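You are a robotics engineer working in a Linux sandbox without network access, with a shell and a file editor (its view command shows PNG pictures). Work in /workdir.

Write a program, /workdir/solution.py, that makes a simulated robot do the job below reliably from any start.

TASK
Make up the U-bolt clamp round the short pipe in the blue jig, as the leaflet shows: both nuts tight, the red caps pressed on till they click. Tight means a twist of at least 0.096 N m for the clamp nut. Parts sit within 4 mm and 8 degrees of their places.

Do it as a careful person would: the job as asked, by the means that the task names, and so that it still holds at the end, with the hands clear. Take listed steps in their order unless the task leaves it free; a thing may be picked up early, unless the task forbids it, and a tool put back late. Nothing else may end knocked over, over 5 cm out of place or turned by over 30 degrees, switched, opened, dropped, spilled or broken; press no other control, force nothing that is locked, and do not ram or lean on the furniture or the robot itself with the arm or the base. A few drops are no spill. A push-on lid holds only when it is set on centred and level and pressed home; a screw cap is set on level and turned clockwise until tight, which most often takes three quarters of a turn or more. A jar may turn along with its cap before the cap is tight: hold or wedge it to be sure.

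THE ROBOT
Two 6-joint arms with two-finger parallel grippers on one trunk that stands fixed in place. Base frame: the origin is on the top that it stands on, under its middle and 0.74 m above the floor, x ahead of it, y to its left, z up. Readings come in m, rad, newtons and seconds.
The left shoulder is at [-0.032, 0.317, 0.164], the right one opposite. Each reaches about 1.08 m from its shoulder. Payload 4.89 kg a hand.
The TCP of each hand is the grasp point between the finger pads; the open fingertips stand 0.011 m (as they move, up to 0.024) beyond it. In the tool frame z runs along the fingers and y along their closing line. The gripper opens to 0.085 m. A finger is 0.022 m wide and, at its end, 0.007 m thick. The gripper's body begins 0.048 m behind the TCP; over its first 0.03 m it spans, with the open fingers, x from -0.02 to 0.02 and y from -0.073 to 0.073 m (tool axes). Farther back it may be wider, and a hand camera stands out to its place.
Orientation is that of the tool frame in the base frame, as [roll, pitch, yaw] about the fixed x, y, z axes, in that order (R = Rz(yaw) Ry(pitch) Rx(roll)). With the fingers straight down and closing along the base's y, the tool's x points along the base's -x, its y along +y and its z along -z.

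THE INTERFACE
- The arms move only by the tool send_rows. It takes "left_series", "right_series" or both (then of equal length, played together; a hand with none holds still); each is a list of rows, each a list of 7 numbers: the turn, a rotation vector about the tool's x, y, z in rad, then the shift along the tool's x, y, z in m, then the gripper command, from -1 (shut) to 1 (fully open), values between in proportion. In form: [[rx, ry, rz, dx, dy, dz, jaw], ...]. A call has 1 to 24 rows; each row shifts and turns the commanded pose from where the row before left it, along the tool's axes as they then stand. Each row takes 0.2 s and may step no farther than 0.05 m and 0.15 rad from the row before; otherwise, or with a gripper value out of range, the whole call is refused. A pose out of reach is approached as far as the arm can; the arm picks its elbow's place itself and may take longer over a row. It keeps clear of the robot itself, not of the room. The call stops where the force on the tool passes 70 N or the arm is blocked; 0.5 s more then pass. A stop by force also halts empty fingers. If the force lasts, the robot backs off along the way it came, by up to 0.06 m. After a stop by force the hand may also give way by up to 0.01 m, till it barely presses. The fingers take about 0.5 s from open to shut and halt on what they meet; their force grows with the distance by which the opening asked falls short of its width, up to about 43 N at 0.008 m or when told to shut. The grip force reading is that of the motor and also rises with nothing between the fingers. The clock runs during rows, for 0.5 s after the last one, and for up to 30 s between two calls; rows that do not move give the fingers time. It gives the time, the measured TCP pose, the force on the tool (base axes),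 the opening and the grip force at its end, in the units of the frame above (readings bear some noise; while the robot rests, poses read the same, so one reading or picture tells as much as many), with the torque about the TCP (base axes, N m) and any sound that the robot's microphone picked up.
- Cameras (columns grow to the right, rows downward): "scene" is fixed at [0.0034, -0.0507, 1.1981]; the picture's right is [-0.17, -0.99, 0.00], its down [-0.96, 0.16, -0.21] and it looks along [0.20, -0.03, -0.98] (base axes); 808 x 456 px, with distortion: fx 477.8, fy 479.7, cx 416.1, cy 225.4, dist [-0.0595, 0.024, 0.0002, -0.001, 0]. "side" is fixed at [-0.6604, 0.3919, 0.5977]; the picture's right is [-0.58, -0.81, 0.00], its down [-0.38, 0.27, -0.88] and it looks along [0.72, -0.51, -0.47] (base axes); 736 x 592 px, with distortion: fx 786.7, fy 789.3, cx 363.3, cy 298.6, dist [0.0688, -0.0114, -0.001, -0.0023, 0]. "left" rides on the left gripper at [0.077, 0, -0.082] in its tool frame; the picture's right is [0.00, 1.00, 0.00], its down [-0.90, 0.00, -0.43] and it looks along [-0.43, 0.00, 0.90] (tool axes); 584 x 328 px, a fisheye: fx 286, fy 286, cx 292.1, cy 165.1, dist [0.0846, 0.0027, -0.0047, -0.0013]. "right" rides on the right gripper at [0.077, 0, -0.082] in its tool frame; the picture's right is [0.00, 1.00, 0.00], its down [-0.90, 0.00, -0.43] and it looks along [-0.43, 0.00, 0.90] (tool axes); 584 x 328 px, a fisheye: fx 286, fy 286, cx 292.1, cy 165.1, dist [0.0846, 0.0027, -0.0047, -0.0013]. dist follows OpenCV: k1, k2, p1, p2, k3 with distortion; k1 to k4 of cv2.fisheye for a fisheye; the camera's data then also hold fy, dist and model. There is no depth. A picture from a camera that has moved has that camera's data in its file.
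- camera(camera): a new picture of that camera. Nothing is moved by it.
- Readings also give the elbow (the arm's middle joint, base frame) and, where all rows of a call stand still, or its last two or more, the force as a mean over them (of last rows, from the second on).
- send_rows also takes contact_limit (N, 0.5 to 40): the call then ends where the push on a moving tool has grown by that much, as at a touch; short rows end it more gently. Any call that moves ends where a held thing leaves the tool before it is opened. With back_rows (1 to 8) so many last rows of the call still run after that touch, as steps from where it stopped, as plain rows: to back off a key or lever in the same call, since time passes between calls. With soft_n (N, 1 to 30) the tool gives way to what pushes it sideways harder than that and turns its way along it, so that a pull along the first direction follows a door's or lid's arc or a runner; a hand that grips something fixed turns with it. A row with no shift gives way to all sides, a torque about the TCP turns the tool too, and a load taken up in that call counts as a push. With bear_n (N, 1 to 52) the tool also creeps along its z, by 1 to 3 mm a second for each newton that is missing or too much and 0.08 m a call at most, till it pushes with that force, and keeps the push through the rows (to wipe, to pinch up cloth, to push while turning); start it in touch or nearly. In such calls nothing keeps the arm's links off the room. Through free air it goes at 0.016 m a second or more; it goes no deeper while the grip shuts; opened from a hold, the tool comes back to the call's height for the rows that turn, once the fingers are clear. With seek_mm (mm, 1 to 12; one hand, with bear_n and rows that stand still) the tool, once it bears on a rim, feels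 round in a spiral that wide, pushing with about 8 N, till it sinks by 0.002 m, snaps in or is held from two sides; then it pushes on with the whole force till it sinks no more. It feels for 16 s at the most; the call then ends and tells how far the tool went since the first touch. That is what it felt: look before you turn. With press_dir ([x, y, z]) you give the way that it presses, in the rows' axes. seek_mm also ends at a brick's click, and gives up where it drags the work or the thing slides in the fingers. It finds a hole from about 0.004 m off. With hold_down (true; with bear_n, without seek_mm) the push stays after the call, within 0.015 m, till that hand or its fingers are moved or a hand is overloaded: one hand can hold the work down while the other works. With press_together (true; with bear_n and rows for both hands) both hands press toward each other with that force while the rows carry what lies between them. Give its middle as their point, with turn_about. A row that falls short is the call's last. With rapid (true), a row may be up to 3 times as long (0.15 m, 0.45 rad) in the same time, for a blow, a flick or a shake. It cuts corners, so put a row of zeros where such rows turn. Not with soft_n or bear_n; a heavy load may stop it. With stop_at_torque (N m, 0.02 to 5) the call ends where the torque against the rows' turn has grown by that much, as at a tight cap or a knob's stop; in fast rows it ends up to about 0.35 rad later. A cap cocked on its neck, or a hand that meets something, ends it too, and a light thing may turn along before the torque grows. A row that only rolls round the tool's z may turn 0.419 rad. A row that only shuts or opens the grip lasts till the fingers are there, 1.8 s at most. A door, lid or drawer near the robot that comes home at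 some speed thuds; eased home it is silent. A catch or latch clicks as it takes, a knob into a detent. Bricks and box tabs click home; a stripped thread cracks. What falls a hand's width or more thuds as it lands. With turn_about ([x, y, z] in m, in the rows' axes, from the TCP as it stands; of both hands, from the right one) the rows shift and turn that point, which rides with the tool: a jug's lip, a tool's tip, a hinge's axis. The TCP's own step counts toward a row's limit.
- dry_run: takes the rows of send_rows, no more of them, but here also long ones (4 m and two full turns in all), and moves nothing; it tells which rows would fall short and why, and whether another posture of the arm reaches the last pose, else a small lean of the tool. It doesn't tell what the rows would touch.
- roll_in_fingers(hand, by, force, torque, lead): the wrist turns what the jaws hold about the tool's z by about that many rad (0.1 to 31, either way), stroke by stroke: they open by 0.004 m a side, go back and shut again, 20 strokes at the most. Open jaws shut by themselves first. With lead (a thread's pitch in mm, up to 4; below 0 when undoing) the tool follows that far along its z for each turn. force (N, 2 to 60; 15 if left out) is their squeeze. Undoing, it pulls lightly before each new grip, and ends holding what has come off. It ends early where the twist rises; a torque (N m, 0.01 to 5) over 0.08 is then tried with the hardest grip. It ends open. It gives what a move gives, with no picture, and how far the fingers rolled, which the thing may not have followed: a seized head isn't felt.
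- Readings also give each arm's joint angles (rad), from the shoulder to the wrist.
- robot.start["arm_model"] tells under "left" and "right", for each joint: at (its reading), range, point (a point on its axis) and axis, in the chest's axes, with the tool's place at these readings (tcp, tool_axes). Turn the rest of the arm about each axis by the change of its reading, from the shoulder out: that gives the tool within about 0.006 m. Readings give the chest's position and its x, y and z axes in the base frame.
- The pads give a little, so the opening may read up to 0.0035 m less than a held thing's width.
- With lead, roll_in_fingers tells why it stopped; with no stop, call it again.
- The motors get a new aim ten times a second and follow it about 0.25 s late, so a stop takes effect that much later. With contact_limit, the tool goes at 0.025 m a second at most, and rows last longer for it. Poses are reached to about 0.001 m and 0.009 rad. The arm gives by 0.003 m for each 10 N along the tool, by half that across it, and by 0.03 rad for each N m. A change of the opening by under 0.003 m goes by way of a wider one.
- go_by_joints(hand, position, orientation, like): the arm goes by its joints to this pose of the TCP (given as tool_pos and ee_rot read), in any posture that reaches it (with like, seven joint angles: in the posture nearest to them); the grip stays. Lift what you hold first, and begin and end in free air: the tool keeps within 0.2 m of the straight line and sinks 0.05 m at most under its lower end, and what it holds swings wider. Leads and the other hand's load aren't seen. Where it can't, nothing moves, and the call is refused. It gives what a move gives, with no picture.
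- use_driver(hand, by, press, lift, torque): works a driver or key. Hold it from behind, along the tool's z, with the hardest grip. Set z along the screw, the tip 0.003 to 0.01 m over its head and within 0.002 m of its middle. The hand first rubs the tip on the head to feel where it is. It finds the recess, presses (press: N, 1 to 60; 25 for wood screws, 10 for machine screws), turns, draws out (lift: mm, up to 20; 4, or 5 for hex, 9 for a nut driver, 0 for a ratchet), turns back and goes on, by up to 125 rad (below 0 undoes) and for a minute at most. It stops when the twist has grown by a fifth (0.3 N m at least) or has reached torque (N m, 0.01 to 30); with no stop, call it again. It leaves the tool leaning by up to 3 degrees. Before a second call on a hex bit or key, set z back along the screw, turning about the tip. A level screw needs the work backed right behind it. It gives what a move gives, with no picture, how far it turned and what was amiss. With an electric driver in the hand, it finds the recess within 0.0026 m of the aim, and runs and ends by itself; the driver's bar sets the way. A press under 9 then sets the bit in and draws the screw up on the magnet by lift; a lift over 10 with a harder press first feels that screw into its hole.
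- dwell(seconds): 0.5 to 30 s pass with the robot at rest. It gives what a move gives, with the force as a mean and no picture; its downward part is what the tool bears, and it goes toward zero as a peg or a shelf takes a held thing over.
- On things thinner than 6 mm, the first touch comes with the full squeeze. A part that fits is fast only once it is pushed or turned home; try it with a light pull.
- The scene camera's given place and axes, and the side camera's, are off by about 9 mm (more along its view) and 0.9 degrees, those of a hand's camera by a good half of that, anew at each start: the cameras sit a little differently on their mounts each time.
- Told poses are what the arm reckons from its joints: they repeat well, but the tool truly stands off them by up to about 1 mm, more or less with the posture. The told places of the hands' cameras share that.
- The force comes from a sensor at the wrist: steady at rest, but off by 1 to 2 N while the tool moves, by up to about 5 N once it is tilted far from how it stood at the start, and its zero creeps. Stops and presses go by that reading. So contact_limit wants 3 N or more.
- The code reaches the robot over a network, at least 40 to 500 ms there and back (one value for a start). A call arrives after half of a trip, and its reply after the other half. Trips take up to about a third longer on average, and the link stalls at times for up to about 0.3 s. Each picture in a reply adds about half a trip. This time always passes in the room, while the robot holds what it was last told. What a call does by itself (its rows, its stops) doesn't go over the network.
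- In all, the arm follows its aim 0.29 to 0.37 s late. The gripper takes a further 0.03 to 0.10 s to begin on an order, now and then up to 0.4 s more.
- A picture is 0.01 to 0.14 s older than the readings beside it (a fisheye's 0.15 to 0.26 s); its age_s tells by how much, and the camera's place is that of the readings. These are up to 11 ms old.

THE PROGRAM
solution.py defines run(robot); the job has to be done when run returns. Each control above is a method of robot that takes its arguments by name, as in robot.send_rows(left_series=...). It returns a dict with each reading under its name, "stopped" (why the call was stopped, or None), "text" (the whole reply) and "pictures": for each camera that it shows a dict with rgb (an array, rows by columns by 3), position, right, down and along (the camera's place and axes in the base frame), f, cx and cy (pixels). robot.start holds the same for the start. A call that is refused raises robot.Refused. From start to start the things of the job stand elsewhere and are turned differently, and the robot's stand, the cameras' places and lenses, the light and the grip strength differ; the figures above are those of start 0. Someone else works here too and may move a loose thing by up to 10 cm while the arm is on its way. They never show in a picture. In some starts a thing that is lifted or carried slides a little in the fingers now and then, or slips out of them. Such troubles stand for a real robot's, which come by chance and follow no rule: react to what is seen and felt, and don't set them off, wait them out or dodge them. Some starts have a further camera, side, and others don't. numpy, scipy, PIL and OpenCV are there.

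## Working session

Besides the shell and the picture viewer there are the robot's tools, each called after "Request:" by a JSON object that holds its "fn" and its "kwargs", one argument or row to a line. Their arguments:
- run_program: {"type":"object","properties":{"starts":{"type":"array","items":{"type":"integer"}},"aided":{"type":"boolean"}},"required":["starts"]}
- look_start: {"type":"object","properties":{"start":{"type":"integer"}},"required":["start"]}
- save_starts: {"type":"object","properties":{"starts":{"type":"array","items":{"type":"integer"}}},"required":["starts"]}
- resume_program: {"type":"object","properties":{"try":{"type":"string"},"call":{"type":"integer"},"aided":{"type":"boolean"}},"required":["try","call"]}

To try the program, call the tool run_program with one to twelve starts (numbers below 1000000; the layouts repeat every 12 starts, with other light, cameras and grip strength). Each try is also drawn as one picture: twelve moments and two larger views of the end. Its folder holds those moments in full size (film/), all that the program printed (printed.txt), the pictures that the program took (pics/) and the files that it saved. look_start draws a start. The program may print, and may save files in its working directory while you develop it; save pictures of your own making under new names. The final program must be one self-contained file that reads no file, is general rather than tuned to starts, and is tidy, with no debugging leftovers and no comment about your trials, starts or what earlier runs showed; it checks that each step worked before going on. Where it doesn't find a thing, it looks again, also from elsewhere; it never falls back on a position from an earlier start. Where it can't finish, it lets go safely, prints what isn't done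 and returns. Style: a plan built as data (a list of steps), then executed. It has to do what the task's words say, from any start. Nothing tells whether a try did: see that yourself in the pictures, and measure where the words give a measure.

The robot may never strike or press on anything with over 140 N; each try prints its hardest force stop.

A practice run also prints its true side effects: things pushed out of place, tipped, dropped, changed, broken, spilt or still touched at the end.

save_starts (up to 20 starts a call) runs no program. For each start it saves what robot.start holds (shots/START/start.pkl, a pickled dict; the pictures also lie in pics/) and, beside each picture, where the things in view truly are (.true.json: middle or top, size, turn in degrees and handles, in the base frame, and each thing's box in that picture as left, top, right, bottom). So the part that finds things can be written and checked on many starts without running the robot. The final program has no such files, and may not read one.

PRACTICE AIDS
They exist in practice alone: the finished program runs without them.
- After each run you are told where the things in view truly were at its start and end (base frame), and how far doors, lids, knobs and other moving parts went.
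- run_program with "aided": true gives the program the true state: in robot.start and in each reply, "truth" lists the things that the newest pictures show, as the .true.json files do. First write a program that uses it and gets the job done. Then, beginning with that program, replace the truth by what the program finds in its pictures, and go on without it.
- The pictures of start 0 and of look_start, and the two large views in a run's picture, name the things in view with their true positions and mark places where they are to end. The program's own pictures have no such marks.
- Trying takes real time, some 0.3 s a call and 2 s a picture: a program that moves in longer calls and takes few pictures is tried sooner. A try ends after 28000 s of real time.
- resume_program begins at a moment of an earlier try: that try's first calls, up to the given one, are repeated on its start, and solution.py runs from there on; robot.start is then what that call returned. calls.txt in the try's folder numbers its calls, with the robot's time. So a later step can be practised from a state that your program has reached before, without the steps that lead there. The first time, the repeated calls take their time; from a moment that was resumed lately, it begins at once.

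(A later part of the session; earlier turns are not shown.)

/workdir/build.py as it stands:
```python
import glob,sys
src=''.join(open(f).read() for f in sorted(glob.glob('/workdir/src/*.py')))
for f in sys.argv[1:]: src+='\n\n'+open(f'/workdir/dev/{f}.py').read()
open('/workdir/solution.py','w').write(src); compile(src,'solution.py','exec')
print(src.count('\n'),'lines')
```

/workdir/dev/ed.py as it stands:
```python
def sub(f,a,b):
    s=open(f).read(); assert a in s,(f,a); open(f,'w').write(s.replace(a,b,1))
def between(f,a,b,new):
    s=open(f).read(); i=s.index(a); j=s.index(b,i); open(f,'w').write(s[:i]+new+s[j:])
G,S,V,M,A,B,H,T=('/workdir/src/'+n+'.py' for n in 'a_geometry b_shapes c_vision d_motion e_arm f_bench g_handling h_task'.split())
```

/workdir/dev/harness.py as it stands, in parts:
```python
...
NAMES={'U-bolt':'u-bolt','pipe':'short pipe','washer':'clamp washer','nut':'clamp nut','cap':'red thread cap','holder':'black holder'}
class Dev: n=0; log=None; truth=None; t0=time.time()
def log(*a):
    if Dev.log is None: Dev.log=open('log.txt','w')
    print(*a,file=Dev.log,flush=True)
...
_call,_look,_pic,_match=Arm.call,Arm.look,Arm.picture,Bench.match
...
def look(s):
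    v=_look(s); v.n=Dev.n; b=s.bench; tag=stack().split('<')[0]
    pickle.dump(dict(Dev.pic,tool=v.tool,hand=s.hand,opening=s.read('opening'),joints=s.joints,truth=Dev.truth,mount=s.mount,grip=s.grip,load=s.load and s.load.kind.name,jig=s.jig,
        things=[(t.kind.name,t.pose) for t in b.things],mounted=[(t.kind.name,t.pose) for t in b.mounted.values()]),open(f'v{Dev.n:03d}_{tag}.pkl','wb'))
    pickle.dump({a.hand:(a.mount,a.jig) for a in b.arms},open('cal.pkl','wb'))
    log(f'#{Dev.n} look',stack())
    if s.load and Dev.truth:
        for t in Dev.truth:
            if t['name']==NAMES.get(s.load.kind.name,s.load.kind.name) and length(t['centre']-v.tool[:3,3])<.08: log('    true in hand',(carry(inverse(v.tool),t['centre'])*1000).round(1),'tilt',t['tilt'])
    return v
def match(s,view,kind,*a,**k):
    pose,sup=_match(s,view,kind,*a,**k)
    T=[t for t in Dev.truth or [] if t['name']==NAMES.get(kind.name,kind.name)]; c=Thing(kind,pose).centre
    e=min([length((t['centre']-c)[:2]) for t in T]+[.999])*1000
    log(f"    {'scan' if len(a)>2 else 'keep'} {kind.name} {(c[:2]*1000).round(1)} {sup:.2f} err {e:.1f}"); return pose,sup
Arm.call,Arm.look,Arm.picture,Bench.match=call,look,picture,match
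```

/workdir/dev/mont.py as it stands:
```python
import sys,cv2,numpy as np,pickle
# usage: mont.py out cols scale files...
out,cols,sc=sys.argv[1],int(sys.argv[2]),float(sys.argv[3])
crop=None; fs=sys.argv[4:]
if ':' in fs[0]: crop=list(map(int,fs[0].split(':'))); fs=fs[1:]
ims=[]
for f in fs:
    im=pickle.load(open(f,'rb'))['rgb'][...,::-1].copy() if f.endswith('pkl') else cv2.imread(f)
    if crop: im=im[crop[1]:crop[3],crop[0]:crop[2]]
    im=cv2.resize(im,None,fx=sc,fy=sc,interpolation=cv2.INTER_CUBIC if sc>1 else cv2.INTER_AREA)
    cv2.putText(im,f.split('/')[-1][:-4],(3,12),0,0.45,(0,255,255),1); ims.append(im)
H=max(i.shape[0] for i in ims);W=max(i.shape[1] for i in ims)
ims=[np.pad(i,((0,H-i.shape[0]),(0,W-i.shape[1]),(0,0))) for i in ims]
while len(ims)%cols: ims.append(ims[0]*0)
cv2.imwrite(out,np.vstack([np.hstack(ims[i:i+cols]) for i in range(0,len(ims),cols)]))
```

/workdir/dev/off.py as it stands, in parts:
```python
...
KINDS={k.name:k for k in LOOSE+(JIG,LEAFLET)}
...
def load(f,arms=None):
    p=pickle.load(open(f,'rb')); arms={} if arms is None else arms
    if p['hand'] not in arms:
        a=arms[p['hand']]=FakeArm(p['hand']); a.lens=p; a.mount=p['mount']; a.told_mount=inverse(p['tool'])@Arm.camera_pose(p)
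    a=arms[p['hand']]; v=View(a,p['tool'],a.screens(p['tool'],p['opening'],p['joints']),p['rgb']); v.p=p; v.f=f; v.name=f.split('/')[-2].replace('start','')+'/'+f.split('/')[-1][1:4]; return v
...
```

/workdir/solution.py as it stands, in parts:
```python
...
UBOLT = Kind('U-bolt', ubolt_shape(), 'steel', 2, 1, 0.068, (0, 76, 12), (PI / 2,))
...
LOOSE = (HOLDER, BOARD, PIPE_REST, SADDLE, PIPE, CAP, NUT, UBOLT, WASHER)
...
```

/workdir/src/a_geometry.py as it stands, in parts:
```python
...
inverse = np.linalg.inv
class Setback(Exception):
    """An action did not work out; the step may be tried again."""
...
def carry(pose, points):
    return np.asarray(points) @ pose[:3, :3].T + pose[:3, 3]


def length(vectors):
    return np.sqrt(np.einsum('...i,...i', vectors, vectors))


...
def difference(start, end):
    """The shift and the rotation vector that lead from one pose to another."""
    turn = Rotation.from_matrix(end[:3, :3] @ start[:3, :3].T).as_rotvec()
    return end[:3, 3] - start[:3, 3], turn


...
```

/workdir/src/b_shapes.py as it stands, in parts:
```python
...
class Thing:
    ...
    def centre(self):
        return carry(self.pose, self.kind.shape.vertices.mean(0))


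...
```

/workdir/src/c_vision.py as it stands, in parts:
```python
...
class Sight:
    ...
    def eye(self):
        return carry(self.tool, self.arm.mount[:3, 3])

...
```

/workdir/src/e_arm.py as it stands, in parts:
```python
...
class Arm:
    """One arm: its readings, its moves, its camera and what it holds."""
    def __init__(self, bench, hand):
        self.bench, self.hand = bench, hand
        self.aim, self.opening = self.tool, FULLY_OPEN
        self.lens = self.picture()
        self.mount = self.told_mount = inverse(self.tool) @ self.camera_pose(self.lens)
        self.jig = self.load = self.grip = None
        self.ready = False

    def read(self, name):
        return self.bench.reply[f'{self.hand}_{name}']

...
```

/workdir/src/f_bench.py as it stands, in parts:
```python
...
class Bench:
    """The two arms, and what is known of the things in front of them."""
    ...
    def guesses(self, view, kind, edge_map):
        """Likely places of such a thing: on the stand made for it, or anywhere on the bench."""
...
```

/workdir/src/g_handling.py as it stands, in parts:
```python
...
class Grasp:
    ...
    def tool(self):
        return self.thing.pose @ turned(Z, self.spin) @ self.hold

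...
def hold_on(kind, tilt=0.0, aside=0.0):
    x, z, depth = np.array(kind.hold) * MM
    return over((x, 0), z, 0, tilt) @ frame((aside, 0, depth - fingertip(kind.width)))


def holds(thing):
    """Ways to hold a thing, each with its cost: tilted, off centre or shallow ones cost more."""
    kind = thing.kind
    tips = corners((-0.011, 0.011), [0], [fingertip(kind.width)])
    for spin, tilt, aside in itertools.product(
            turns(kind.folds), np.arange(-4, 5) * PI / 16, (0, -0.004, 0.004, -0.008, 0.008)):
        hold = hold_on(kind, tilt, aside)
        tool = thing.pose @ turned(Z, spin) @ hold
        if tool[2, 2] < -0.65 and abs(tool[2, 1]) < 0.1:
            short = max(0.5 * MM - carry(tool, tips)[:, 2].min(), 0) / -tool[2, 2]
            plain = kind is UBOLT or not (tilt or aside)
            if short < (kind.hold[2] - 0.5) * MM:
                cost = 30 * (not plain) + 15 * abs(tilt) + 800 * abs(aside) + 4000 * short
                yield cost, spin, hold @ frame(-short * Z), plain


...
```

```bash
cd /workdir && python - <<'E'
exec(open('dev/ed.py').read())
sub(H,"15 * abs(tilt)","40 * tilt ** 2")
f='dev/harness.py'
between(f,"    if s.load and Dev.truth:","Arm.call,Arm.look,Arm.picture,Bench.match=",'''    return v
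def near(kind,c):
    T=[t for t in Dev.truth or [] if t['name']==NAMES.get(kind.name,kind.name)]
    return min(T,key=lambda t:length(t['centre']-c)) if T else None
def match(s,view,thing,screens):
    f=_match(s,view,thing,screens); t=near(f.kind,f.centre); keep=thing in s.things
    if keep or f.support>.4: log(f"    {'keep' if keep else 'scan'} v{view.n} {f.kind.name} {(f.centre[:2]*1000).round(1)} {f.support:.2f}",f"err {length((t['centre']-f.centre)[:2])*1000:.1f}" if t else '')
    return f
_best=best_fit
def best_fit(view,shape,guesses,*a,**k):
    pose,sup=_best(view,shape,guesses,*a,**k); fr=sys._getframe(1); who=fr.f_code.co_name
    if who in('measure_grip','measure_studs','inspect'):
        A=view.tool[:3,:3].T if who=='measure_grip' else np.eye(3); sh,tu=difference(guesses[0],pose); kind=next((k for k in LOOSE if k.shape is shape),UBOLT)
        V=kind.shape.vertices; c=carry(pose,(V.min(0)+V.max(0))/2); t=near(kind,c)
        log(f'    FIT {who} v{view.n} {kind.name} {sup:.2f} d',(A@sh*1000).round(1),np.degrees(A@tu).round(1),*(['true-fit',(A@(t['centre']-c)*1000).round(1),'tilt',t['tilt']] if t else []))
        if who=='inspect' and Dev.truth: log('    TRUE',' '.join(f"{t['name'].split()[-1]}{np.round((t['centre']-view.arm.jig[:3,3])*1000).astype(int).tolist()}t{t['tilt']}" for t in Dev.truth if 'centre' in t and length((t['centre']-view.arm.jig[:3,3])[:2])<.06))
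    return pose,sup
def setback(s,*a): Exception.__init__(s,*a); log('SETBACK',*a)
Setback.__init__=setback
_carry=carry_out
def carry_out(b,step):
    log('STEP',step.name,f'#{Dev.n}'); return _carry(b,step)
_pick=pick_up
def pick_up(g):
    log('GRASP',g.thing.kind.name,g.arm.hand,'plain' if g.plain else 'relay','roomy' if g.roomy else 'tight',(g.tool[:3,3]*1000).round(0),g.tool[:3,2].round(2)); return _pick(g)
''')
E
python build.py harness
```

```text
1632 lines
```

Request:
{"fn": "run_program", "kwargs": {
  "starts": [20,21,28,31],
  "aided": true
}}

```text
start 20: the program ran to its end; ended at 1391 s after 586 calls; force stops 0; side effects: none; picture: runs/015_start20/film.png
truly, at the start (base frame, m): u-bolt middle [0.157, 0.113, 0.051], turned -63.0 degrees; short pipe middle [0.245, 0.042, 0.021], turned -111.0 degrees; saddle middle [0.06, 0.255, 0.008], turned 143.0 degrees; clamp washer middle [0.25, -0.281, 0.027], turned -76.0 degrees; clamp washer middle [0.264, -0.336, 0.027], turned -76.0 degrees; clamp nut middle [0.088, -0.069, 0.005], turned -13.0 degrees; red thread cap middle [0.154, -0.219, 0.008], turned 162.0 degrees; clamp nut middle [0.052, -0.273, 0.005], turned 147.0 degrees; red thread cap middle [0.282, -0.094, 0.008], turned 164.0 degrees; leaflet middle [0.446, -0.094, 0.133], turned -81.0 degrees; rack post middle [0.261, -0.664, 0.128], turned -90.0 degrees; washer board middle [0.257, -0.309, 0.015], turned -76.0 degrees
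truly, at the end (base frame, m): u-bolt middle [0.191, -0.08, 0.051], turned -90.0 degrees; short pipe middle [0.191, -0.08, 0.042], turned -89.0 degrees; saddle middle [0.19, -0.08, 0.063], turned 91.0 degrees; clamp washer middle [0.191, -0.053, 0.073], turned 56.0 degrees; clamp washer middle [0.19, -0.109, 0.073], turned -29.0 degrees; clamp nut middle [0.191, -0.053, 0.081], turned 30.0 degrees; red thread cap middle [0.154, -0.219, 0.008], turned 162.0 degrees; clamp nut middle [0.191, -0.109, 0.08], turned -149.0 degrees; red thread cap middle [0.336, -0.083, 0.008], turned 99.0 degrees
solution.py:504: RuntimeWarning: Mean of empty slice.
  scores.append(edge_map[(layer % DIRECTIONS, *cells.astype(int).T)].mean(0))
  ret = um.true_divide(
lay the pipe between its legs: neither hand can get at the pipe
put on the right washer: the washer does not go down onto its seat
put on the right washer: the washer does not go down onto its seat
put on the right washer: the washer does not go down onto its seat
press the left cap till it clicks: the cap does not click
press the left cap till it clicks: the left arm fell short
press the left cap till it clicks: the cap does not click
press the left cap till it clicks: the cap does not click
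press the left cap till it clicks: the left arm fell short
press the left cap till it clicks: the cap does not click
press the left cap till it clicks: the cap does not click
press the left cap till it clicks: the left arm fell short
Not done: press the left cap till it clicks; put on the right cap; press the right cap till it clicks

start 21: the program ran to its end; ended at 813 s after 421 calls; force stops 0; side effects: uc bolt is still touched; picture: runs/015_start21/film.png
truly, at the start (base frame, m): u-bolt middle [0.201, 0.088, 0.051], turned -61.0 degrees; short pipe middle [0.316, 0.292, 0.021], turned 110.0 degrees; saddle middle [0.319, 0.187, 0.008], turned 80.0 degrees; clamp washer middle [0.216, -0.274, 0.027], turned -90.0 degrees; clamp washer middle [0.216, -0.33, 0.027], turned -90.0 degrees; clamp nut middle [0.004, -0.281, 0.005], turned -58.0 degrees; red thread cap middle [0.234, -0.211, 0.008], turned 43.0 degrees; clamp nut middle [0.129, -0.259, 0.005], turned 89.0 degrees; red thread cap middle [0.241, -0.176, 0.008], turned 2.0 degrees; leaflet middle [0.472, -0.113, 0.133], turned -89.0 degrees; black holder middle [0.201, 0.088, 0.026], turned -61.0 degrees; rack post middle [0.261, -0.664, 0.128], turned -90.0 degrees; rack post middle [0.261, -0.736, 0.128], turned -90.0 degrees
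truly, at the end (base frame, m): u-bolt middle [0.2, 0.086, 0.079], turned -53.0 degrees; short pipe middle [0.316, 0.292, 0.021], turned 110.0 degrees; saddle middle [0.319, 0.187, 0.008], turned 80.0 degrees; clamp washer middle [0.216, -0.274, 0.027], turned -90.0 degrees; clamp washer middle [0.216, -0.33, 0.027], turned -90.0 degrees; clamp nut middle [0.004, -0.281, 0.005], turned -58.0 degrees; red thread cap middle [0.234, -0.211, 0.008], turned 43.0 degrees; clamp nut middle [0.129, -0.259, 0.005], turned 89.0 degrees; red thread cap middle [0.241, -0.176, 0.008], turned 2.0 degrees; black holder middle [0.201, 0.088, 0.026], turned -61.0 degrees; pipe rest middle [0.2, 0.24, 0.01], turned -90.0 degrees; leaflet middle [0.472, -0.113, 0.133], turned -89.0 degrees; washer board middle [0.216, -0.302, 0.015], turned -90.0 degrees
solution.py:504: RuntimeWarning: Mean of empty slice.
  scores.append(edge_map[(layer % DIRECTIONS, *cells.astype(int).T)].mean(0))
  ret = um.true_divide(
stand the U-bolt in the jig: the U-bolt does not go down onto its seat
stand the U-bolt in the jig: the U-bolt does not go down onto its seat
stand the U-bolt in the jig: the U-bolt does not go down onto its seat
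stand the U-bolt in the jig: the U-bolt does not go down onto its seat
stand the U-bolt in the jig: the U-bolt does not go down onto its seat
stand the U-bolt in the jig: the U-bolt does not go down onto its seat
stand the U-bolt in the jig: the U-bolt does not go down onto its seat
stand the U-bolt in the jig: the U-bolt does not go down onto its seat
let go: something is under the U-bolt
let go: something is under the U-bolt
let go: something is under the U-bolt
let go: something is under the U-bolt
let go: something is under the U-bolt
let go: something is under the U-bolt
let go: something is under the U-bolt
let go: something is under the U-bolt
Not done: stand the U-bolt in the jig; lay the pipe between its legs; put the saddle over the legs; put on the left washer; put on the right washer; put on the left nut; run the left nut down; put on the right nut; run the right nut down; tighten the left nut; tighten the right nut; check that the left nut is still tight; put on the left cap; press the left cap till it clicks; put on the right cap; press the right cap till it clicks

start 28: the program ran to its end; ended at 1152 s after 669 calls; force stops 0; side effects: none; picture: runs/015_start28/film.png
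truly, at the start (base frame, m): u-bolt middle [0.224, 0.102, 0.051], turned -96.0 degrees; short pipe middle [0.108, 0.107, 0.021], turned 120.0 degrees; saddle middle [0.045, -0.103, 0.008], turned 112.0 degrees; clamp washer middle [0.235, -0.328, 0.027], turned -104.0 degrees; clamp washer middle [0.222, -0.382, 0.027], turned -104.0 degrees; clamp nut middle [0.081, -0.189, 0.005], turned -43.0 degrees; red thread cap middle [0.252, -0.178, 0.008], turned 34.0 degrees; clamp nut middle [0.259, 0.009, 0.005], turned -135.0 degrees; red thread cap middle [0.166, -0.217, 0.008], turned 160.0 degrees; leaflet middle [0.438, 0.011, 0.133], turned -98.0 degrees; rack post middle [0.261, -0.664, 0.128], turned -90.0 degrees; rack post middle [0.261, -0.736, 0.128], turned -90.0 degrees; black holder middle [0.225, 0.102, 0.026], turned -96.0 degrees; washer board middle [0.228, -0.355, 0.015], turned -104.0 degrees; post holder middle [0.265, -0.7, 0.015], turned -90.0 degrees
truly, at the end (base frame, m): u-bolt middle [0.19, -0.08, 0.051], turned -90.0 degrees; short pipe middle [0.189, -0.08, 0.042], turned -93.0 degrees; saddle middle [0.191, -0.078, 0.063], turned 89.0 degrees; clamp washer middle [0.191, -0.05, 0.069], turned -49.0 degrees; clamp washer middle [0.191, -0.105, 0.076], turned -49.0 degrees; clamp nut middle [0.082, -0.192, 0.005], turned -44.0 degrees; red thread cap middle [0.252, -0.178, 0.008], turned 34.0 degrees; clamp nut middle [0.191, -0.05, 0.078], turned -80.0 degrees; red thread cap middle [0.166, -0.217, 0.008], turned 160.0 degrees
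solution.py:504: RuntimeWarning: Mean of empty slice.
  scores.append(edge_map[(layer % DIRECTIONS, *cells.astype(int).T)].mean(0))
  ret = um.true_divide(
lay the pipe between its legs: the pipe is not where it was seen
put on the right washer: the washer does not go down onto its seat
put on the left nut: the nut does not go down onto its seat
put on the right nut: the nut does not go down onto its seat
put on the right nut: the nut does not go down onto its seat
put on the right nut: the nut does not go down onto its seat
put on the right nut: the nut does not go down onto its seat
put on the right nut: the nut does not go down onto its seat
put on the right nut: the nut does not go down onto its seat
put on the right nut: the nut does not go down onto its seat
put on the right nut: the nut does not go down onto its seat
Not done: put on the right nut; run the right nut down; tighten the left nut; tighten the right nut; check that the left nut is still tight; put on the left cap; press the left cap till it clicks; put on the right cap; press the right cap till it clicks

start 31: the program ran to its end; ended at 1186 s after 445 calls; force stops 0; side effects: none; picture: runs/015_start31/film.png
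truly, at the start (base frame, m): u-bolt middle [0.287, 0.115, 0.051], turned -88.0 degrees; short pipe middle [0.278, -0.01, 0.021], turned -1.0 degrees; saddle middle [0.063, -0.096, 0.008], turned -45.0 degrees; clamp washer middle [0.302, -0.264, 0.027], turned -74.0 degrees; clamp washer middle [0.318, -0.318, 0.027], turned -74.0 degrees; clamp nut middle [-0.018, -0.178, 0.005], turned -38.0 degrees; red thread cap middle [0.291, -0.123, 0.008], turned 81.0 degrees; clamp nut middle [0.291, -0.166, 0.005], turned 39.0 degrees; red thread cap middle [0.116, -0.304, 0.008], turned -11.0 degrees; rack post middle [0.261, -0.664, 0.128], turned -90.0 degrees; leaflet middle [0.459, 0.036, 0.133], turned -89.0 degrees; rack post middle [0.261, -0.736, 0.128], turned -90.0 degrees; washer board middle [0.31, -0.291, 0.015], turned -74.0 degrees; post holder middle [0.265, -0.7, 0.015], turned -90.0 degrees; yellow sign middle [0.151, -0.74, 0.03], turned -90.0 degrees; bin rail middle [0.115, -0.74, 0.033], turned -90.0 degrees
truly, at the end (base frame, m): u-bolt middle [0.19, -0.08, 0.051], turned -90.0 degrees; short pipe middle [0.192, -0.08, 0.042], turned 91.0 degrees; saddle middle [0.19, -0.079, 0.063], turned -89.0 degrees; clamp washer middle [0.19, -0.05, 0.071], turned 61.0 degrees; clamp washer middle [0.19, -0.106, 0.074], turned -17.0 degrees; clamp nut middle [0.191, -0.106, 0.082], turned -104.0 degrees; red thread cap middle [0.191, -0.049, 0.093], turned 125.0 degrees; clamp nut middle [0.191, -0.05, 0.078], turned 92.0 degrees; red thread cap middle [0.088, -0.344, 0.008], turned -52.0 degrees
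solution.py:504: RuntimeWarning: Mean of empty slice.
  scores.append(edge_map[(layer % DIRECTIONS, *cells.astype(int).T)].mean(0))
  ret = um.true_divide(
put on the left washer: the washer does not go down onto its seat
run the left nut down: the right arm fell short
put on the right nut: the nut is not where it was seen
put on the right cap: the cap slipped out of the fingers
put on the right cap: neither hand can get at the cap
put on the right cap: neither hand can get at the cap
put on the right cap: neither hand can get at the cap
put on the right cap: neither hand can get at the cap
put on the right cap: neither hand can get at the cap
put on the right cap: neither hand can get at the cap
put on the right cap: neither hand can get at the cap
Not done: put on the right cap; press the right cap till it clicks
```

```bash
cd /workdir; f=runs/015_start20/log.txt; grep -E "STEP|FIT|SETBACK|GRASP|roll<" $f | cut -c1-200 | head -120; grep TRUE $f | tail -3
```

```text
STEP find the jig #2
STEP find the parts #32
STEP stand the U-bolt in the jig #38
GRASP U-bolt right plain roomy [157. 113.  88.] [-0.  0. -1.]
    FIT measure_grip v50 U-bolt 0.68 d [-0.5  0.2  0.3] [-0.  -0.8 -0. ] true-fit [0.8 0.2 0.1] tilt 1
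    FIT inspect v60 U-bolt 0.64 d [ 1.8 -0.4 -0.4] [ 0.   0.  -0.3] true-fit [-0.7  0.5  0.3] tilt 1
STEP lay the pipe between its legs #60
SETBACK neither hand can get at the pipe
GRASP pipe right plain roomy [273.  32.  34.] [ 0.  0. -1.]
    FIT measure_grip v83 pipe 0.76 d [-0.3  0.1 -2. ] [0.  0.8 0. ] true-fit [-0.1  0.3  1.3] tilt 142
    FIT measure_studs v83 U-bolt 0.74 d [1.  0.1 0. ] [0.  0.  0.9] true-fit [ 0.1 -0.1 -0.1] tilt 1
    FIT inspect v93 pipe 0.70 d [ 0.7 -0.   1. ] [0.  0.  0.8] true-fit [-0.6 -0.  -0.5] tilt 142
STEP put the saddle over the legs #93
GRASP saddle right plain roomy [ 59. 255.  33.] [ 0.  0. -1.]
    FIT measure_grip v107 saddle 0.84 d [-2.1 -0.   2.5] [-0.  -1.7 -0. ] true-fit [ 2.   0.2 -1.6] tilt 0
    FIT measure_studs v107 U-bolt 0.81 d [1.4 1.4 0. ] [ 0.   0.  -0.1] true-fit [-0.3 -0.4 -0.1] tilt 2
    FIT inspect v117 saddle 0.89 d [-0.1 -0.5  0.9] [0.  0.  0.2] true-fit [-0.2  0.1 -1.2] tilt 2
STEP put on the left washer #117
GRASP washer right plain roomy [ 251. -282.   47.] [ 0. -0. -1.]
    FIT measure_grip v130 washer 0.78 d [-2.8  0.1  4.1] [-0.  -3.3 -0. ] true-fit [ 4.3  0.3 -4.9] tilt 2
    FIT measure_studs v130 U-bolt 0.76 d [2.  2.4 0. ] [0.  0.  0.8] true-fit [-1.  -2.4 -0.1] tilt 3
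    FIT inspect v167 washer 0.66 d [-1.8 -1.6 -2.3] [0. 0. 0.] true-fit [-1.1  0.2  1.6] tilt 3
STEP put on the right washer #167
GRASP washer left plain roomy [ 264. -336.   47.] [ 0.  0. -1.]
    FIT measure_grip v183 washer 0.72 d [-4.6  0.2  5.9] [ 0.  -4.7  0. ] true-fit [ 4.9  0.3 -6.3] tilt 2
    FIT measure_studs v183 U-bolt 0.65 d [-0.   2.1  0. ] [ 0.   0.  -0.7] true-fit [ 0.1 -2.1 -0.1] tilt 4
SETBACK the washer does not go down onto its seat
    FIT measure_grip v226 washer 0.63 d [ 0.3  0.  -1. ] [ 0.  -8.3  0. ] true-fit [ 4.  -0.2 -4.7] tilt 2
    FIT measure_studs v226 U-bolt 0.64 d [0.4 2.2 0. ] [ 0.   0.  -1.2] true-fit [ 0.6 -2.2 -0.1] tilt 4
SETBACK the washer does not go down onto its seat
    FIT measure_grip v266 washer 0.65 d [ 4.4 -0.1 -5.7] [ 0.  -0.5  0. ] true-fit [ 0.3 -0.   0.7] tilt 2
    FIT measure_studs v266 U-bolt 0.70 d [0.7 2.  0. ] [ 0.   0.  -1.1] true-fit [ 0.4 -2.  -0.1] tilt 4
SETBACK the washer does not go down onto its seat
    FIT measure_grip v309 washer 0.61 d [-1.4  0.4  0.9] [-0.   5.7 -0. ] true-fit [ 1.7 -0.2 -0.3] tilt 2
    FIT measure_studs v309 U-bolt 0.64 d [0.  2.6 0. ] [ 0.   0.  -1.1] true-fit [ 0.  -2.6 -0.1] tilt 4
    FIT inspect v347 washer 0.57 d [-1.5 -0.5  1.7] [0. 0. 0.] true-fit [-0.3 -0.1 -0.4] tilt 3
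STEP put on the left nut #347
GRASP nut left plain tight [ 88. -69.  26.] [-0. -0. -1.]
    FIT measure_grip v360 nut 0.73 d [ 2.2  0.2 -1.3] [ 0.  -0.7  0. ] true-fit [-0.4 -0.6  1.7] tilt 0
    FIT measure_studs v360 U-bolt 0.64 d [0.8 2.4 0. ] [ 0.   0.  -1.6] true-fit [-0.7 -2.4 -0.1] tilt 4
    FIT inspect v367 nut 0.72 d [ 0.1 -1.3  1.9] [0.  0.  0.2] true-fit [-0.7  1.  -2.5] tilt 2
STEP run the left nut down #367
#374 roll<screw<run_down l 755.4 cpu74 [189.5 -51.6  99.6] F [-0.4, -1.1, -0.5] op 0.0292 0.1  {'fingers rolled': 13.998, 'strokes': 6}
#380 roll<screw<run_down l 823.6 cpu74 [189.7 -52.2  99.5] F [-0.1, -1.2, -0.8] op 0.0331 0.1  {'fingers rolled': 13.998, 'strokes': 6}
#386 roll<screw<run_down l 886.3 cpu74 [189.6 -52.1 100.6] F [-0.2, -1.4, -1.3] op 0.0331 0.0 the twist at the wrist rose to the torque asked for {'fingers rolled': 9.966, 'strokes': 6}
STEP put on the right nut #390
GRASP nut left plain tight [  52. -275.   26.] [ 0.  0. -1.]
    FIT measure_grip v405 nut 0.51 d [ 2.4  0.2 -2.9] [ 0.  -0.2  0. ] true-fit [-0.7 -0.1  1.8] tilt 0
    FIT measure_studs v405 U-bolt 0.73 d [-0.   0.3  0. ] [0. 0. 1.] true-fit [ 0.1 -0.3 -0.1] tilt 0
    FIT inspect v413 nut 0.66 d [ 0.2 -0.6  3.1] [ 0.   0.  -0.4] true-fit [ 0.5  0.3 -1.7] tilt 1
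STEP run the right nut down #413
#420 roll<screw<run_down l 991.5 cpu75 [ 189.3 -108.3   99.8] F [0.1, -1.1, -1.0] op 0.0292 0.1  {'fingers rolled': 13.998, 'strokes': 6}
#423 roll<screw<run_down l 1048.2 cpu75 [ 189.7 -108.5  100.9] F [0.2, -0.8, -1.1] op 0.0329 0.0  {'fingers rolled': 13.998, 'strokes': 6}
#429 roll<screw<run_down l 1094.2 cpu75 [ 189.6 -107.9  101.1] F [-0.6, -1.1, -1.2] op 0.0329 0.1 the twist at the wrist rose to the torque asked for {'fingers rolled': 8.971, 'strokes': 5}
STEP tighten the left nut #433
#437 roll<screw<tighten l 1119.0 cpu75 [190.2 -51.9 101.7] F [-0.3, -1.8, -1.2] op 0.0315 0.0 the twist at the wrist rose to the torque asked for {'fingers rolled': 0.0, 'strokes': 2}
STEP tighten the right nut #441
#445 roll<screw<tighten l 1141.4 cpu76 [ 189.6 -108.   102.1] F [-0.1, -1.6, -1.1] op 0.0297 0.1 the twist at the wrist rose to the torque asked for {'fingers rolled': 0.017, 'strokes': 2}
STEP check that the left nut is still tight #449
#453 roll<screw<tighten l 1164.6 cpu76 [189.9 -51.7 101.5] F [-0.1, -1.8, -1.0] op 0.0292 0.0 the twist at the wrist rose to the torque asked for {'fingers rolled': 0.017, 'strokes': 2}
STEP put on the left cap #457
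GRASP cap left plain roomy [283. -94.  27.] [ 0. -0. -1.]
    FIT measure_grip v472 cap 0.64 d [-2.6  0.2  3.7] [-0.  10.1 -0. ] true-fit [ 3.8 -0.5 -4.3] tilt 0
    FIT measure_studs v472 U-bolt 0.55 d [ 0.4 -1.1  0. ] [0.  0.  0.2] true-fit [-0.4  1.1 -0.1] tilt 0
    FIT inspect v480 cap 0.31 d [ 0.4  2.2 -3.7] [0. 0. 0.] true-fit [145.3 -32.1 -83.6] tilt 92
    FIT inspect v482 cap 0.30 d [-1.2  0.9 -0.6] [0. 0. 0.] true-fit [146.9 -30.8 -86.7] tilt 92
    FIT inspect v484 cap 0.44 d [-0.6 -1.8 -0.3] [0. 0. 0.] true-fit [146.3 -28.1 -87. ] tilt 92
STEP press the left cap till it clicks #484
SETBACK the cap does not click
SETBACK the left arm fell short
SETBACK the cap does not click
SETBACK the cap does not click
SETBACK the left arm fell short
SETBACK the cap does not click
SETBACK the cap does not click
SETBACK the left arm fell short
STEP let go #584
    TRUE u-bolt[0, 0, 51]t1 pipe[1, 0, 42]t142 saddle[0, -1, 63]t1 washer[1, 27, 73]t1 washer[0, -29, 72]t1 nut[1, 27, 81]t1 nut[0, -29, 79]t1
    TRUE u-bolt[0, 0, 51]t1 pipe[1, 0, 42]t142 saddle[0, -1, 63]t1 washer[1, 27, 73]t1 washer[0, -29, 72]t1 nut[1, 27, 81]t1 nut[0, -29, 79]t1
    TRUE u-bolt[0, 0, 51]t1 pipe[1, 0, 42]t142 saddle[0, -1, 63]t1 washer[1, 27, 73]t1 washer[0, -29, 72]t1 nut[1, 27, 81]t1 nut[0, -29, 79]t1
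```

```bash
cd /workdir && f=runs/015_start21/log.txt; sed -n '/STEP stand/,$p' $f | grep -v "scan\|keep" | cut -c1-200 | head -32;  f=runs/015_start20/log.txt; sed -n '/STEP put on the left cap/,$p' $f | grep -v "scan\|keep" | cut -c1-200 | sed -n 14,45p
```

```text
STEP stand the U-bolt in the jig #42
GRASP U-bolt right plain roomy [200.  88.  88.] [-0.  0. -1.]
#43 follow<travel<pick_up r 150.4 cpu78 [198.4  88.9 163.1] F [0.1, -0.8, 0.2] op 0.0851 0.1  
#44 look pick_up<pick_up<fetch
#45 feel<pick_up<pick_up r 153.2 cpu79 [200.7  87.8 133.3] F [0.0, -0.4, 0.6] op 0.0851 0.1  
#46 look pick_up<pick_up<fetch
#47 feel<pick_up<pick_up r 154.5 cpu79 [201.4  88.  133.5] F [-0.8, -0.3, 0.5] op 0.0851 0.0  
#48 glide<settle<pick_up r 155.5 cpu79 [201.5  87.9 128. ] F [-0.2, -0.1, -0.2] op 0.0851 0.0  
#49 glide<settle<pick_up r 156.6 cpu79 [200.4  88.1 128.2] F [-0.3, -0.2, -0.1] op 0.0851 0.1  
#50 feel<pick_up<pick_up r 159.6 cpu79 [200.4  88.   88.2] F [0.3, 0.1, 0.2] op 0.0851 0.0  
#51 jaws<pick_up<pick_up r 161.2 cpu79 [200.5  88.5  88.7] F [0.0, 0.2, 0.3] op 0.0676 43.4  
#52 glide<pick_up<pick_up r 162.9 cpu79 [200.4  88.1 108.3] F [0.1, -0.3, -1.9] op 0.0676 43.2  
#53 glide<rise<pick_up r 164.6 cpu79 [199.8  87.  203.2] F [0.3, -1.0, -1.8] op 0.0676 43.7  
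#54 follow<travel<insert r 166.4 cpu79 [189.5 -80.2 202.2] F [-0.1, 0.3, -1.9] op 0.0676 43.6  
#55 look insert<mount<carry_out
    FIT measure_grip v55 U-bolt 0.59 d [-0.4  0.5 -0.1] [ 0.  -0.5  0. ] true-fit [-0.7 -0.4  0.5] tilt 1
#56 glide<insert<mount r 167.7 cpu79 [189.5 -80.1 202.7] F [-0.5, -0.3, -1.6] op 0.0676 43.5  
#57 glide<settle<insert r 168.7 cpu79 [189.9 -80.  182.5] F [-0.5, -0.4, -0.9] op 0.0676 43.7  
#58 feel<insert<mount r 173.8 cpu79 [189.9 -80.1 101.8] F [2.2, -0.2, -3.5] op 0.0676 43.7 TOUCH 
#59 glide<insert<mount r 176.4 cpu79 [188.2 -79.4 182.8] F [0.3, -0.2, -2.2] op 0.0676 43.7  
#60 glide<settle<insert r 177.5 cpu79 [189.4 -79.5 183.4] F [0.4, 0.4, -1.9] op 0.0676 43.4  
#61 glide<settle<insert r 178.5 cpu79 [191.6 -81.  182.7] F [-0.4, -0.5, -1.4] op 0.0676 42.9  
#62 glide<settle<insert r 179.6 cpu79 [190.8 -79.8 182.6] F [0.0, -0.6, -1.6] op 0.0676 43.7  
#63 feel<insert<mount r 183.7 cpu79 [189.5 -79.4 116.5] F [-0.3, 0.3, -5.9] op 0.0676 43.3 TOUCH 
#64 glide<insert<mount r 186.0 cpu79 [191.2 -80.2 183.7] F [0.3, 0.0, -2.3] op 0.0676 43.6  
#65 glide<settle<insert r 187.0 cpu79 [189.2 -79.7 183.8] F [0.2, 0.3, -2.0] op 0.0676 43.7  
#66 glide<settle<insert r 188.1 cpu79 [188.  -81.  182.6] F [0.3, 0.3, -1.6] op 0.0676 43.6  
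#67 glide<settle<insert r 189.1 cpu79 [189.2 -79.9 183. ] F [0.0, -0.1, -1.6] op 0.0676 43.5  
#68 glide<settle<insert r 190.1 cpu79 [188.1 -79.8 182.3] F [0.3, 0.2, -1.6] op 0.0676 43.3  
#69 feel<insert<mount r 194.4 cpu79 [188.6 -79.9 116.3] F [3.1, 1.1, -5.9] op 0.0676 43.3 TOUCH 
#70 glide<insert<mount r 196.6 cpu79 [187.4 -79.9 184.3] F [-0.4, -0.7, -2.5] op 0.0676 43.6  
#71 glide<settle<insert r 197.6 cpu79 [188.8 -78.9 184.2] F [0.0, -0.7, -2.1] op 0.0676 43.5  
#469 glide<pick_up<pick_up l 1191.3 cpu76 [282.6 -93.6  48. ] F [-0.3, -1.5, -1.6] op 0.0161 23.0  
#470 glide<rise<pick_up l 1193.4 cpu76 [283.1 -93.6 150.2] F [0.0, -1.3, -1.8] op 0.0161 22.5  
#471 follow<travel<insert l 1195.1 cpu76 [191.1 -51.3 149.6] F [0.0, -1.6, -1.8] op 0.0161 23.0  
#472 look insert<mount<carry_out
    FIT measure_grip v472 cap 0.64 d [-2.6  0.2  3.7] [-0.  10.1 -0. ] true-fit [ 3.8 -0.5 -4.3] tilt 0
    FIT measure_studs v472 U-bolt 0.55 d [ 0.4 -1.1  0. ] [0.  0.  0.2] true-fit [-0.4  1.1 -0.1] tilt 0
#473 glide<insert<mount l 1197.1 cpu76 [198.6 -53.5 153. ] F [-0.4, -1.8, -1.8] op 0.0161 22.8  
#474 glide<settle<insert l 1198.4 cpu76 [198.1 -53.  132.9] F [-0.5, -1.6, -1.3] op 0.0161 22.6  
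#475 glide<settle<insert l 1199.7 cpu76 [198.2 -52.8 131.8] F [-0.7, -1.6, -1.3] op 0.0161 22.6  
#476 feel<insert<mount l 1202.3 cpu76 [198.2 -52.7 122.3] F [-0.3, -1.2, -0.1] op 0.0161 23.2 TOUCH 
#477 jaws<release<insert l 1203.6 cpu76 [198.1 -52.7 122.3] F [-0.4, -2.0, -1.3] op 0.0281 0.2  {'heard': 'thud'}
#478 glide<rise<insert l 1205.1 cpu76 [198.  -52.5 149.8] F [-0.8, -1.7, -1.3] op 0.0281 0.0  
#479 follow<travel<inspect l 1206.8 cpu76 [ 164.  -140.4  139.3] F [-0.7, -1.4, -1.2] op 0.0851 0.0  
#480 look inspect<mount<carry_out
    FIT inspect v480 cap 0.31 d [ 0.4  2.2 -3.7] [0. 0. 0.] true-fit [145.3 -32.1 -83.6] tilt 92
    TRUE u-bolt[0, 0, 51]t1 pipe[1, 0, 42]t142 saddle[0, -1, 63]t1 washer[1, 27, 73]t1 washer[0, -29, 72]t1 nut[1, 27, 81]t1 nut[0, -29, 79]t1
#481 follow<travel<inspect l 1210.8 cpu77 [ 250.6 -105.2  139.9] F [-0.5, -2.1, -1.6] op 0.0851 0.0  
#482 look inspect<mount<carry_out
    FIT inspect v482 cap 0.30 d [-1.2  0.9 -0.6] [0. 0. 0.] true-fit [146.9 -30.8 -86.7] tilt 92
    TRUE u-bolt[0, 0, 51]t1 pipe[1, 0, 42]t142 saddle[0, -1, 63]t1 washer[1, 27, 73]t1 washer[0, -29, 72]t1 nut[1, 27, 81]t1 nut[0, -29, 79]t1
#483 follow<travel<inspect l 1214.7 cpu77 [214.5 -20.4 140.1] F [-0.5, -2.0, -1.9] op 0.0851 0.1  
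#484 look inspect<mount<carry_out
    FIT inspect v484 cap 0.44 d [-0.6 -1.8 -0.3] [0. 0. 0.] true-fit [146.3 -28.1 -87. ] tilt 92
    TRUE u-bolt[0, 0, 51]t1 pipe[1, 0, 42]t142 saddle[0, -1, 63]t1 washer[1, 27, 73]t1 washer[0, -29, 72]t1 nut[1, 27, 81]t1 nut[0, -29, 79]t1
STEP press the left cap till it clicks #484
#485 follow<travel<stand_over l 1216.6 cpu77 [189.6 -51.7 150.4] F [-0.2, -1.4, -1.5] op 0.0 18.3  
#486 glide<settle<press_cap l 1217.9 cpu77 [190.2 -52.  132.5] F [-0.4, -1.4, -1.0] op 0.0 18.9  
#487 feel<press_cap<carry_out l 1220.6 cpu77 [189.9 -51.5 121.2] F [-0.7, -1.5, -1.5] op 0.0 18.9  
#488 press_cap<carry_out<carry_out l 1223.1 cpu77 [190.1 -51.7 120.5] F [-2.2, 2.2, 12.1] op 0.0 13.4  
#489 glide<settle<press_cap l 1224.4 cpu77 [190.1 -52.6 127.2] F [-0.8, -1.9, -1.6] op 0.0 18.9  
#490 glide<settle<press_cap l 1225.7 cpu77 [190.  -51.3 132.6] F [-0.7, -1.6, -1.6] op 0.0 18.9  
#491 glide<settle<press_cap l 1226.9 cpu77 [190.  -52.4 132.5] F [-0.9, -1.5, -1.4] op 0.0 18.9  
```

```bash
cd /workdir && f=runs/015_start31/log.txt; sed -n '/STEP put on the right cap/,$p' $f | cut -c1-170 | sed -n '2p;12,32p'; grep -B4 "fell short" $f | cut -c1-170; cat > /tmp/t5.py <<'E'
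exec(open('/workdir/dev/off.py').read())
for d in sorted(glob.glob('/workdir/runs/'+sys.argv[1])):
    print(d[-11:]); last={}; prev=None
    for f in sorted(glob.glob(d+'/v*.pkl')):
        p=pickle.load(open(f,'rb')); T=[t for t in p['truth'] if 'centre' in t]
        if p['load']:
            k=KINDS[p['load']]; t=[t for t in T if t['name']==NAMES.get(k.name,k.name) and length(t['centre']-p['tool'][:3,3])<.08]
            V=k.shape.vertices; c=carry(inverse(hold_on(k)),(V.min(0)+V.max(0))/2)
            if t: print('  ',f.split('/')[-1][:4],k.name,((carry(inverse(p['tool']),t[0]['centre'])-c)*1000).round(1),'tilt',t[0]['tilt'],'yaw',round((t[0]['yaw']-np.degrees(np.arctan2(p['tool'][1,1],p['tool'][0,1]))+45)%90-45) if k.radius>.03 else '',end=';')
    print()
E
python /tmp/t5.py '015*'
```

```text
GRASP cap left relay roomy [ 117. -300.   27.] [-0.05 -0.19 -0.98]
    keep v408 cap [ 115.1 -303.7] 0.63 err 1.0
#409 feel<pick_up<pick_up l 1090.7 cpu84 [ 116.8 -299.1   72.4] F [1.1, -0.5, -0.7] op 0.0332 0.0  
#410 glide<settle<pick_up l 1091.9 cpu84 [ 116.7 -299.    67.2] F [0.6, -0.2, -0.7] op 0.0332 0.1  
#411 glide<settle<pick_up l 1093.2 cpu84 [ 116.5 -300.    67. ] F [1.0, 0.0, -0.6] op 0.0332 0.0  
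#412 glide<settle<pick_up l 1094.5 cpu84 [ 115.6 -300.6   66.8] F [1.7, -0.2, -0.7] op 0.0332 0.1  
#413 glide<settle<pick_up l 1095.7 cpu84 [ 115.9 -299.7   68.2] F [1.5, 0.2, -1.5] op 0.0332 0.0  
#414 feel<pick_up<pick_up l 1099.0 cpu84 [ 115.8 -299.5   27.4] F [0.8, -0.2, -0.8] op 0.0332 0.1  
#415 jaws<pick_up<pick_up l 1100.3 cpu84 [ 115.9 -300.3   27.6] F [1.1, -0.6, -0.7] op 0.0159 38.1  
#416 glide<pick_up<pick_up l 1102.2 cpu84 [ 115.8 -300.3   47.1] F [0.8, -0.6, -0.8] op 0.0159 37.7  
#417 glide<rise<pick_up l 1104.2 cpu84 [ 116.5 -299.9  149.2] F [1.0, -0.2, -0.7] op 0.0159 37.2  
#418 follow<travel<put_down l 1105.7 cpu84 [ 139.7 -239.3  149.3] F [1.1, -0.4, -1.0] op 0.0159 37.9  
#419 look put_down<fetch<mount
    FIT measure_grip v419 cap 0.64 d [-1.8 -0.2  2.9] [-0.   6.7 -0. ] true-fit [ 2.2  0.6 -3.5] tilt 0
#420 feel<put_down<fetch l 1111.5 cpu84 [ 142.8 -235.5   66.5] F [0.9, -1.2, -0.4] op 0.0 28.3 stopped in row 24 (left hand): the held thing left the tool; the commanded 
SETBACK the cap slipped out of the fingers
#421 jaws<release<back_off l 1112.8 cpu84 [ 142.8 -235.6   66.6] F [1.0, -1.1, -0.6] op 0.008 0.0  
#422 glide<rise<back_off l 1114.7 cpu84 [ 142.5 -235.7  150.2] F [1.7, -0.5, -1.4] op 0.008 0.1  
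#423 follow<travel<search l 1122.1 cpu86 [ 192.1 -188.7  193.6] F [0.8, 0.0, -0.8] op 0.004 0.0  
#424 follow<travel<search l 1124.0 cpu86 [ 199.9 -180.3  200.3] F [1.1, 0.1, -0.7] op 0.004 0.0  
#425 look search<fetch<mount
    keep v425 washer board [ 309.1 -289.4] 0.89 err 1.9
#262 glide<settle<screw r 523.6 cpu76 [190.3 -51.8 122.9] F [0.2, -0.2, 0.4] op 0.0312 0.0  
#263 feel<screw<run_down r 525.7 cpu76 [190.2 -51.9 103.8] F [0.1, -0.4, 0.2] op 0.0312 0.1  
#264 roll<screw<run_down r 568.7 cpu76 [190.4 -52.2 101.5] F [0.0, -0.3, 0.0] op 0.0288 0.1  {'fingers rolled': 13.998, 'strokes': 5}
#265 glide<settle<screw r 571.0 cpu76 [191.3 -53.4 110.2] F [0.1, -0.4, -0.2] op 0.0308 0.1  {'right hand out of reach, approached as far as the arm can': 'row 7 (row 7: 
SETBACK the right arm fell short
015_start20
   v050 U-bolt [0.8 0.4 0.4] tilt 1 yaw 0;   v083 pipe [-0.7  0.5 -0.7] tilt 142 yaw 0;   v107 saddle [0.1 0.2 0.9] tilt 0 yaw 0;   v130 washer [ 1.5  0.4 -0.9] tilt 2 yaw ;   v183 washer [ 0.4  0.5 -0.4] tilt 2 yaw ;   v226 washer [-0.1  0.   0.3] tilt 2 yaw ;   v266 washer [ 0.6  0.1 -0. ] tilt 2 yaw ;   v309 washer [ 0.5  0.3 -0.2] tilt 2 yaw ;   v360 nut [ 1.8 -0.4  0.4] tilt 0 yaw ;   v405 nut [ 1.7  0.1 -1.1] tilt 0 yaw ;   v472 cap [-0.1 -0.3 -0.6] tilt 0 yaw ;
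015_start21
   v055 U-bolt [-0.6  0.1  0.4] tilt 1 yaw 2;   v091 U-bolt [-0.6 -0.8  0.3] tilt 1 yaw 1;   v131 U-bolt [-2.5 -0.4  0.2] tilt 2 yaw 3;   v174 U-bolt [-3.   0.3  0.5] tilt 2 yaw 3;   v218 U-bolt [-1.9 -0.3  1. ] tilt 2 yaw 7;   v261 U-bolt [-4.3  0.1  0.1] tilt 5 yaw 8;   v303 U-bolt [-4.3 -0.6  0.3] tilt 4 yaw 8;   v343 U-bolt [-5.  -0.3  0.6] tilt 4 yaw 9;   v384 U-bolt [-1.3 -0.2  0.5] tilt 4 yaw 10;   v389 U-bolt [-1.3 -0.1  0.5] tilt 0 yaw 10;   v394 U-bolt [-1.8 -0.1  1.3] tilt 0 yaw 10;   v399 U-bolt [-1.3 -0.4  0.6] tilt 0 yaw 10;   v404 U-bolt [-0.8 -0.4  0.7] tilt 1 yaw 9;   v409 U-bolt [-1.6 -0.8  0.7] tilt 1 yaw 9;   v414 U-bolt [-1.8 -0.5  0.9] tilt 0 yaw 10;   v419 U-bolt [-0.9 -0.1  0.8] tilt 0 yaw 10;
015_start28
   v055 U-bolt [ 0.7 -0.2  0. ] tilt 1 yaw -2;   v086 pipe [ 0.4 -0.3  0.5] tilt 90 yaw 26;   v109 saddle [ 0.6 -0.   0.8] tilt 0 yaw 0;   v137 washer [-0.2  0.3 -0.7] tilt 1 yaw ;   v180 washer [ 0.7 -0.7  0.1] tilt 0 yaw ;   v223 washer [ 0.6  0.1 -0.6] tilt 5 yaw ;   v247 nut [ 1.2 -0.5 -1.4] tilt 0 yaw ;   v289 nut [ 1.4 -0.1 -1.1] tilt 2 yaw ;   v339 nut [ 1.9  0.3 -0.2] tilt 1 yaw ;   v377 nut [1.7 0.4 0.3] tilt 2 yaw ;   v420 nut [ 1.7 -0.6  0.6] tilt 3 yaw ;   v460 nut [1.9 0.2 2.4] tilt 3 yaw ;   v502 nut [ 1.7 -0.1  1.9] tilt 1 yaw ;   v544 nut [2.  0.4 2.9] tilt 4 yaw ;   v584 nut [2.  0.2 2.6] tilt 2 yaw ;   v623 nut [ 2.1 -0.2  3. ] tilt 4 yaw ;   v662 nut [ 2.9 -0.6  3.6] tilt 4 yaw ;
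015_start31
   v055 U-bolt [0.9 0.2 0.1] tilt 0 yaw 0;   v077 pipe [ 0.9 -0.6  2.2] tilt 9 yaw 1;   v104 saddle [ 0.9  0.2 -0.3] tilt 0 yaw 0;   v128 washer [ 0.9  0.5 -0.1] tilt 0 yaw ;   v171 washer [ 1.   0.7 -0.4] tilt 0 yaw ;   v196 washer [ 0.2 -0.3  0.6] tilt 1 yaw ;   v253 nut [0.9 0.3 4.8] tilt 1 yaw ;   v300 nut [ 1.7 -0.1 -0.4] tilt 0 yaw ;   v385 cap [-0.5  0.1 -0.7] tilt 0 yaw ;   v419 cap [-0.3  0.5 -0.5] tilt 0 yaw ;
```

```bash
cd /workdir && python dev/mont.py /tmp/m.png 5 1.6 192:70:392:270 runs/015_start21/v055* runs/015_start20/v{107,130,183,360,405,472}* $(ls runs/015_start31/v*insert* | tail -8)
```

```text
(no output)
```

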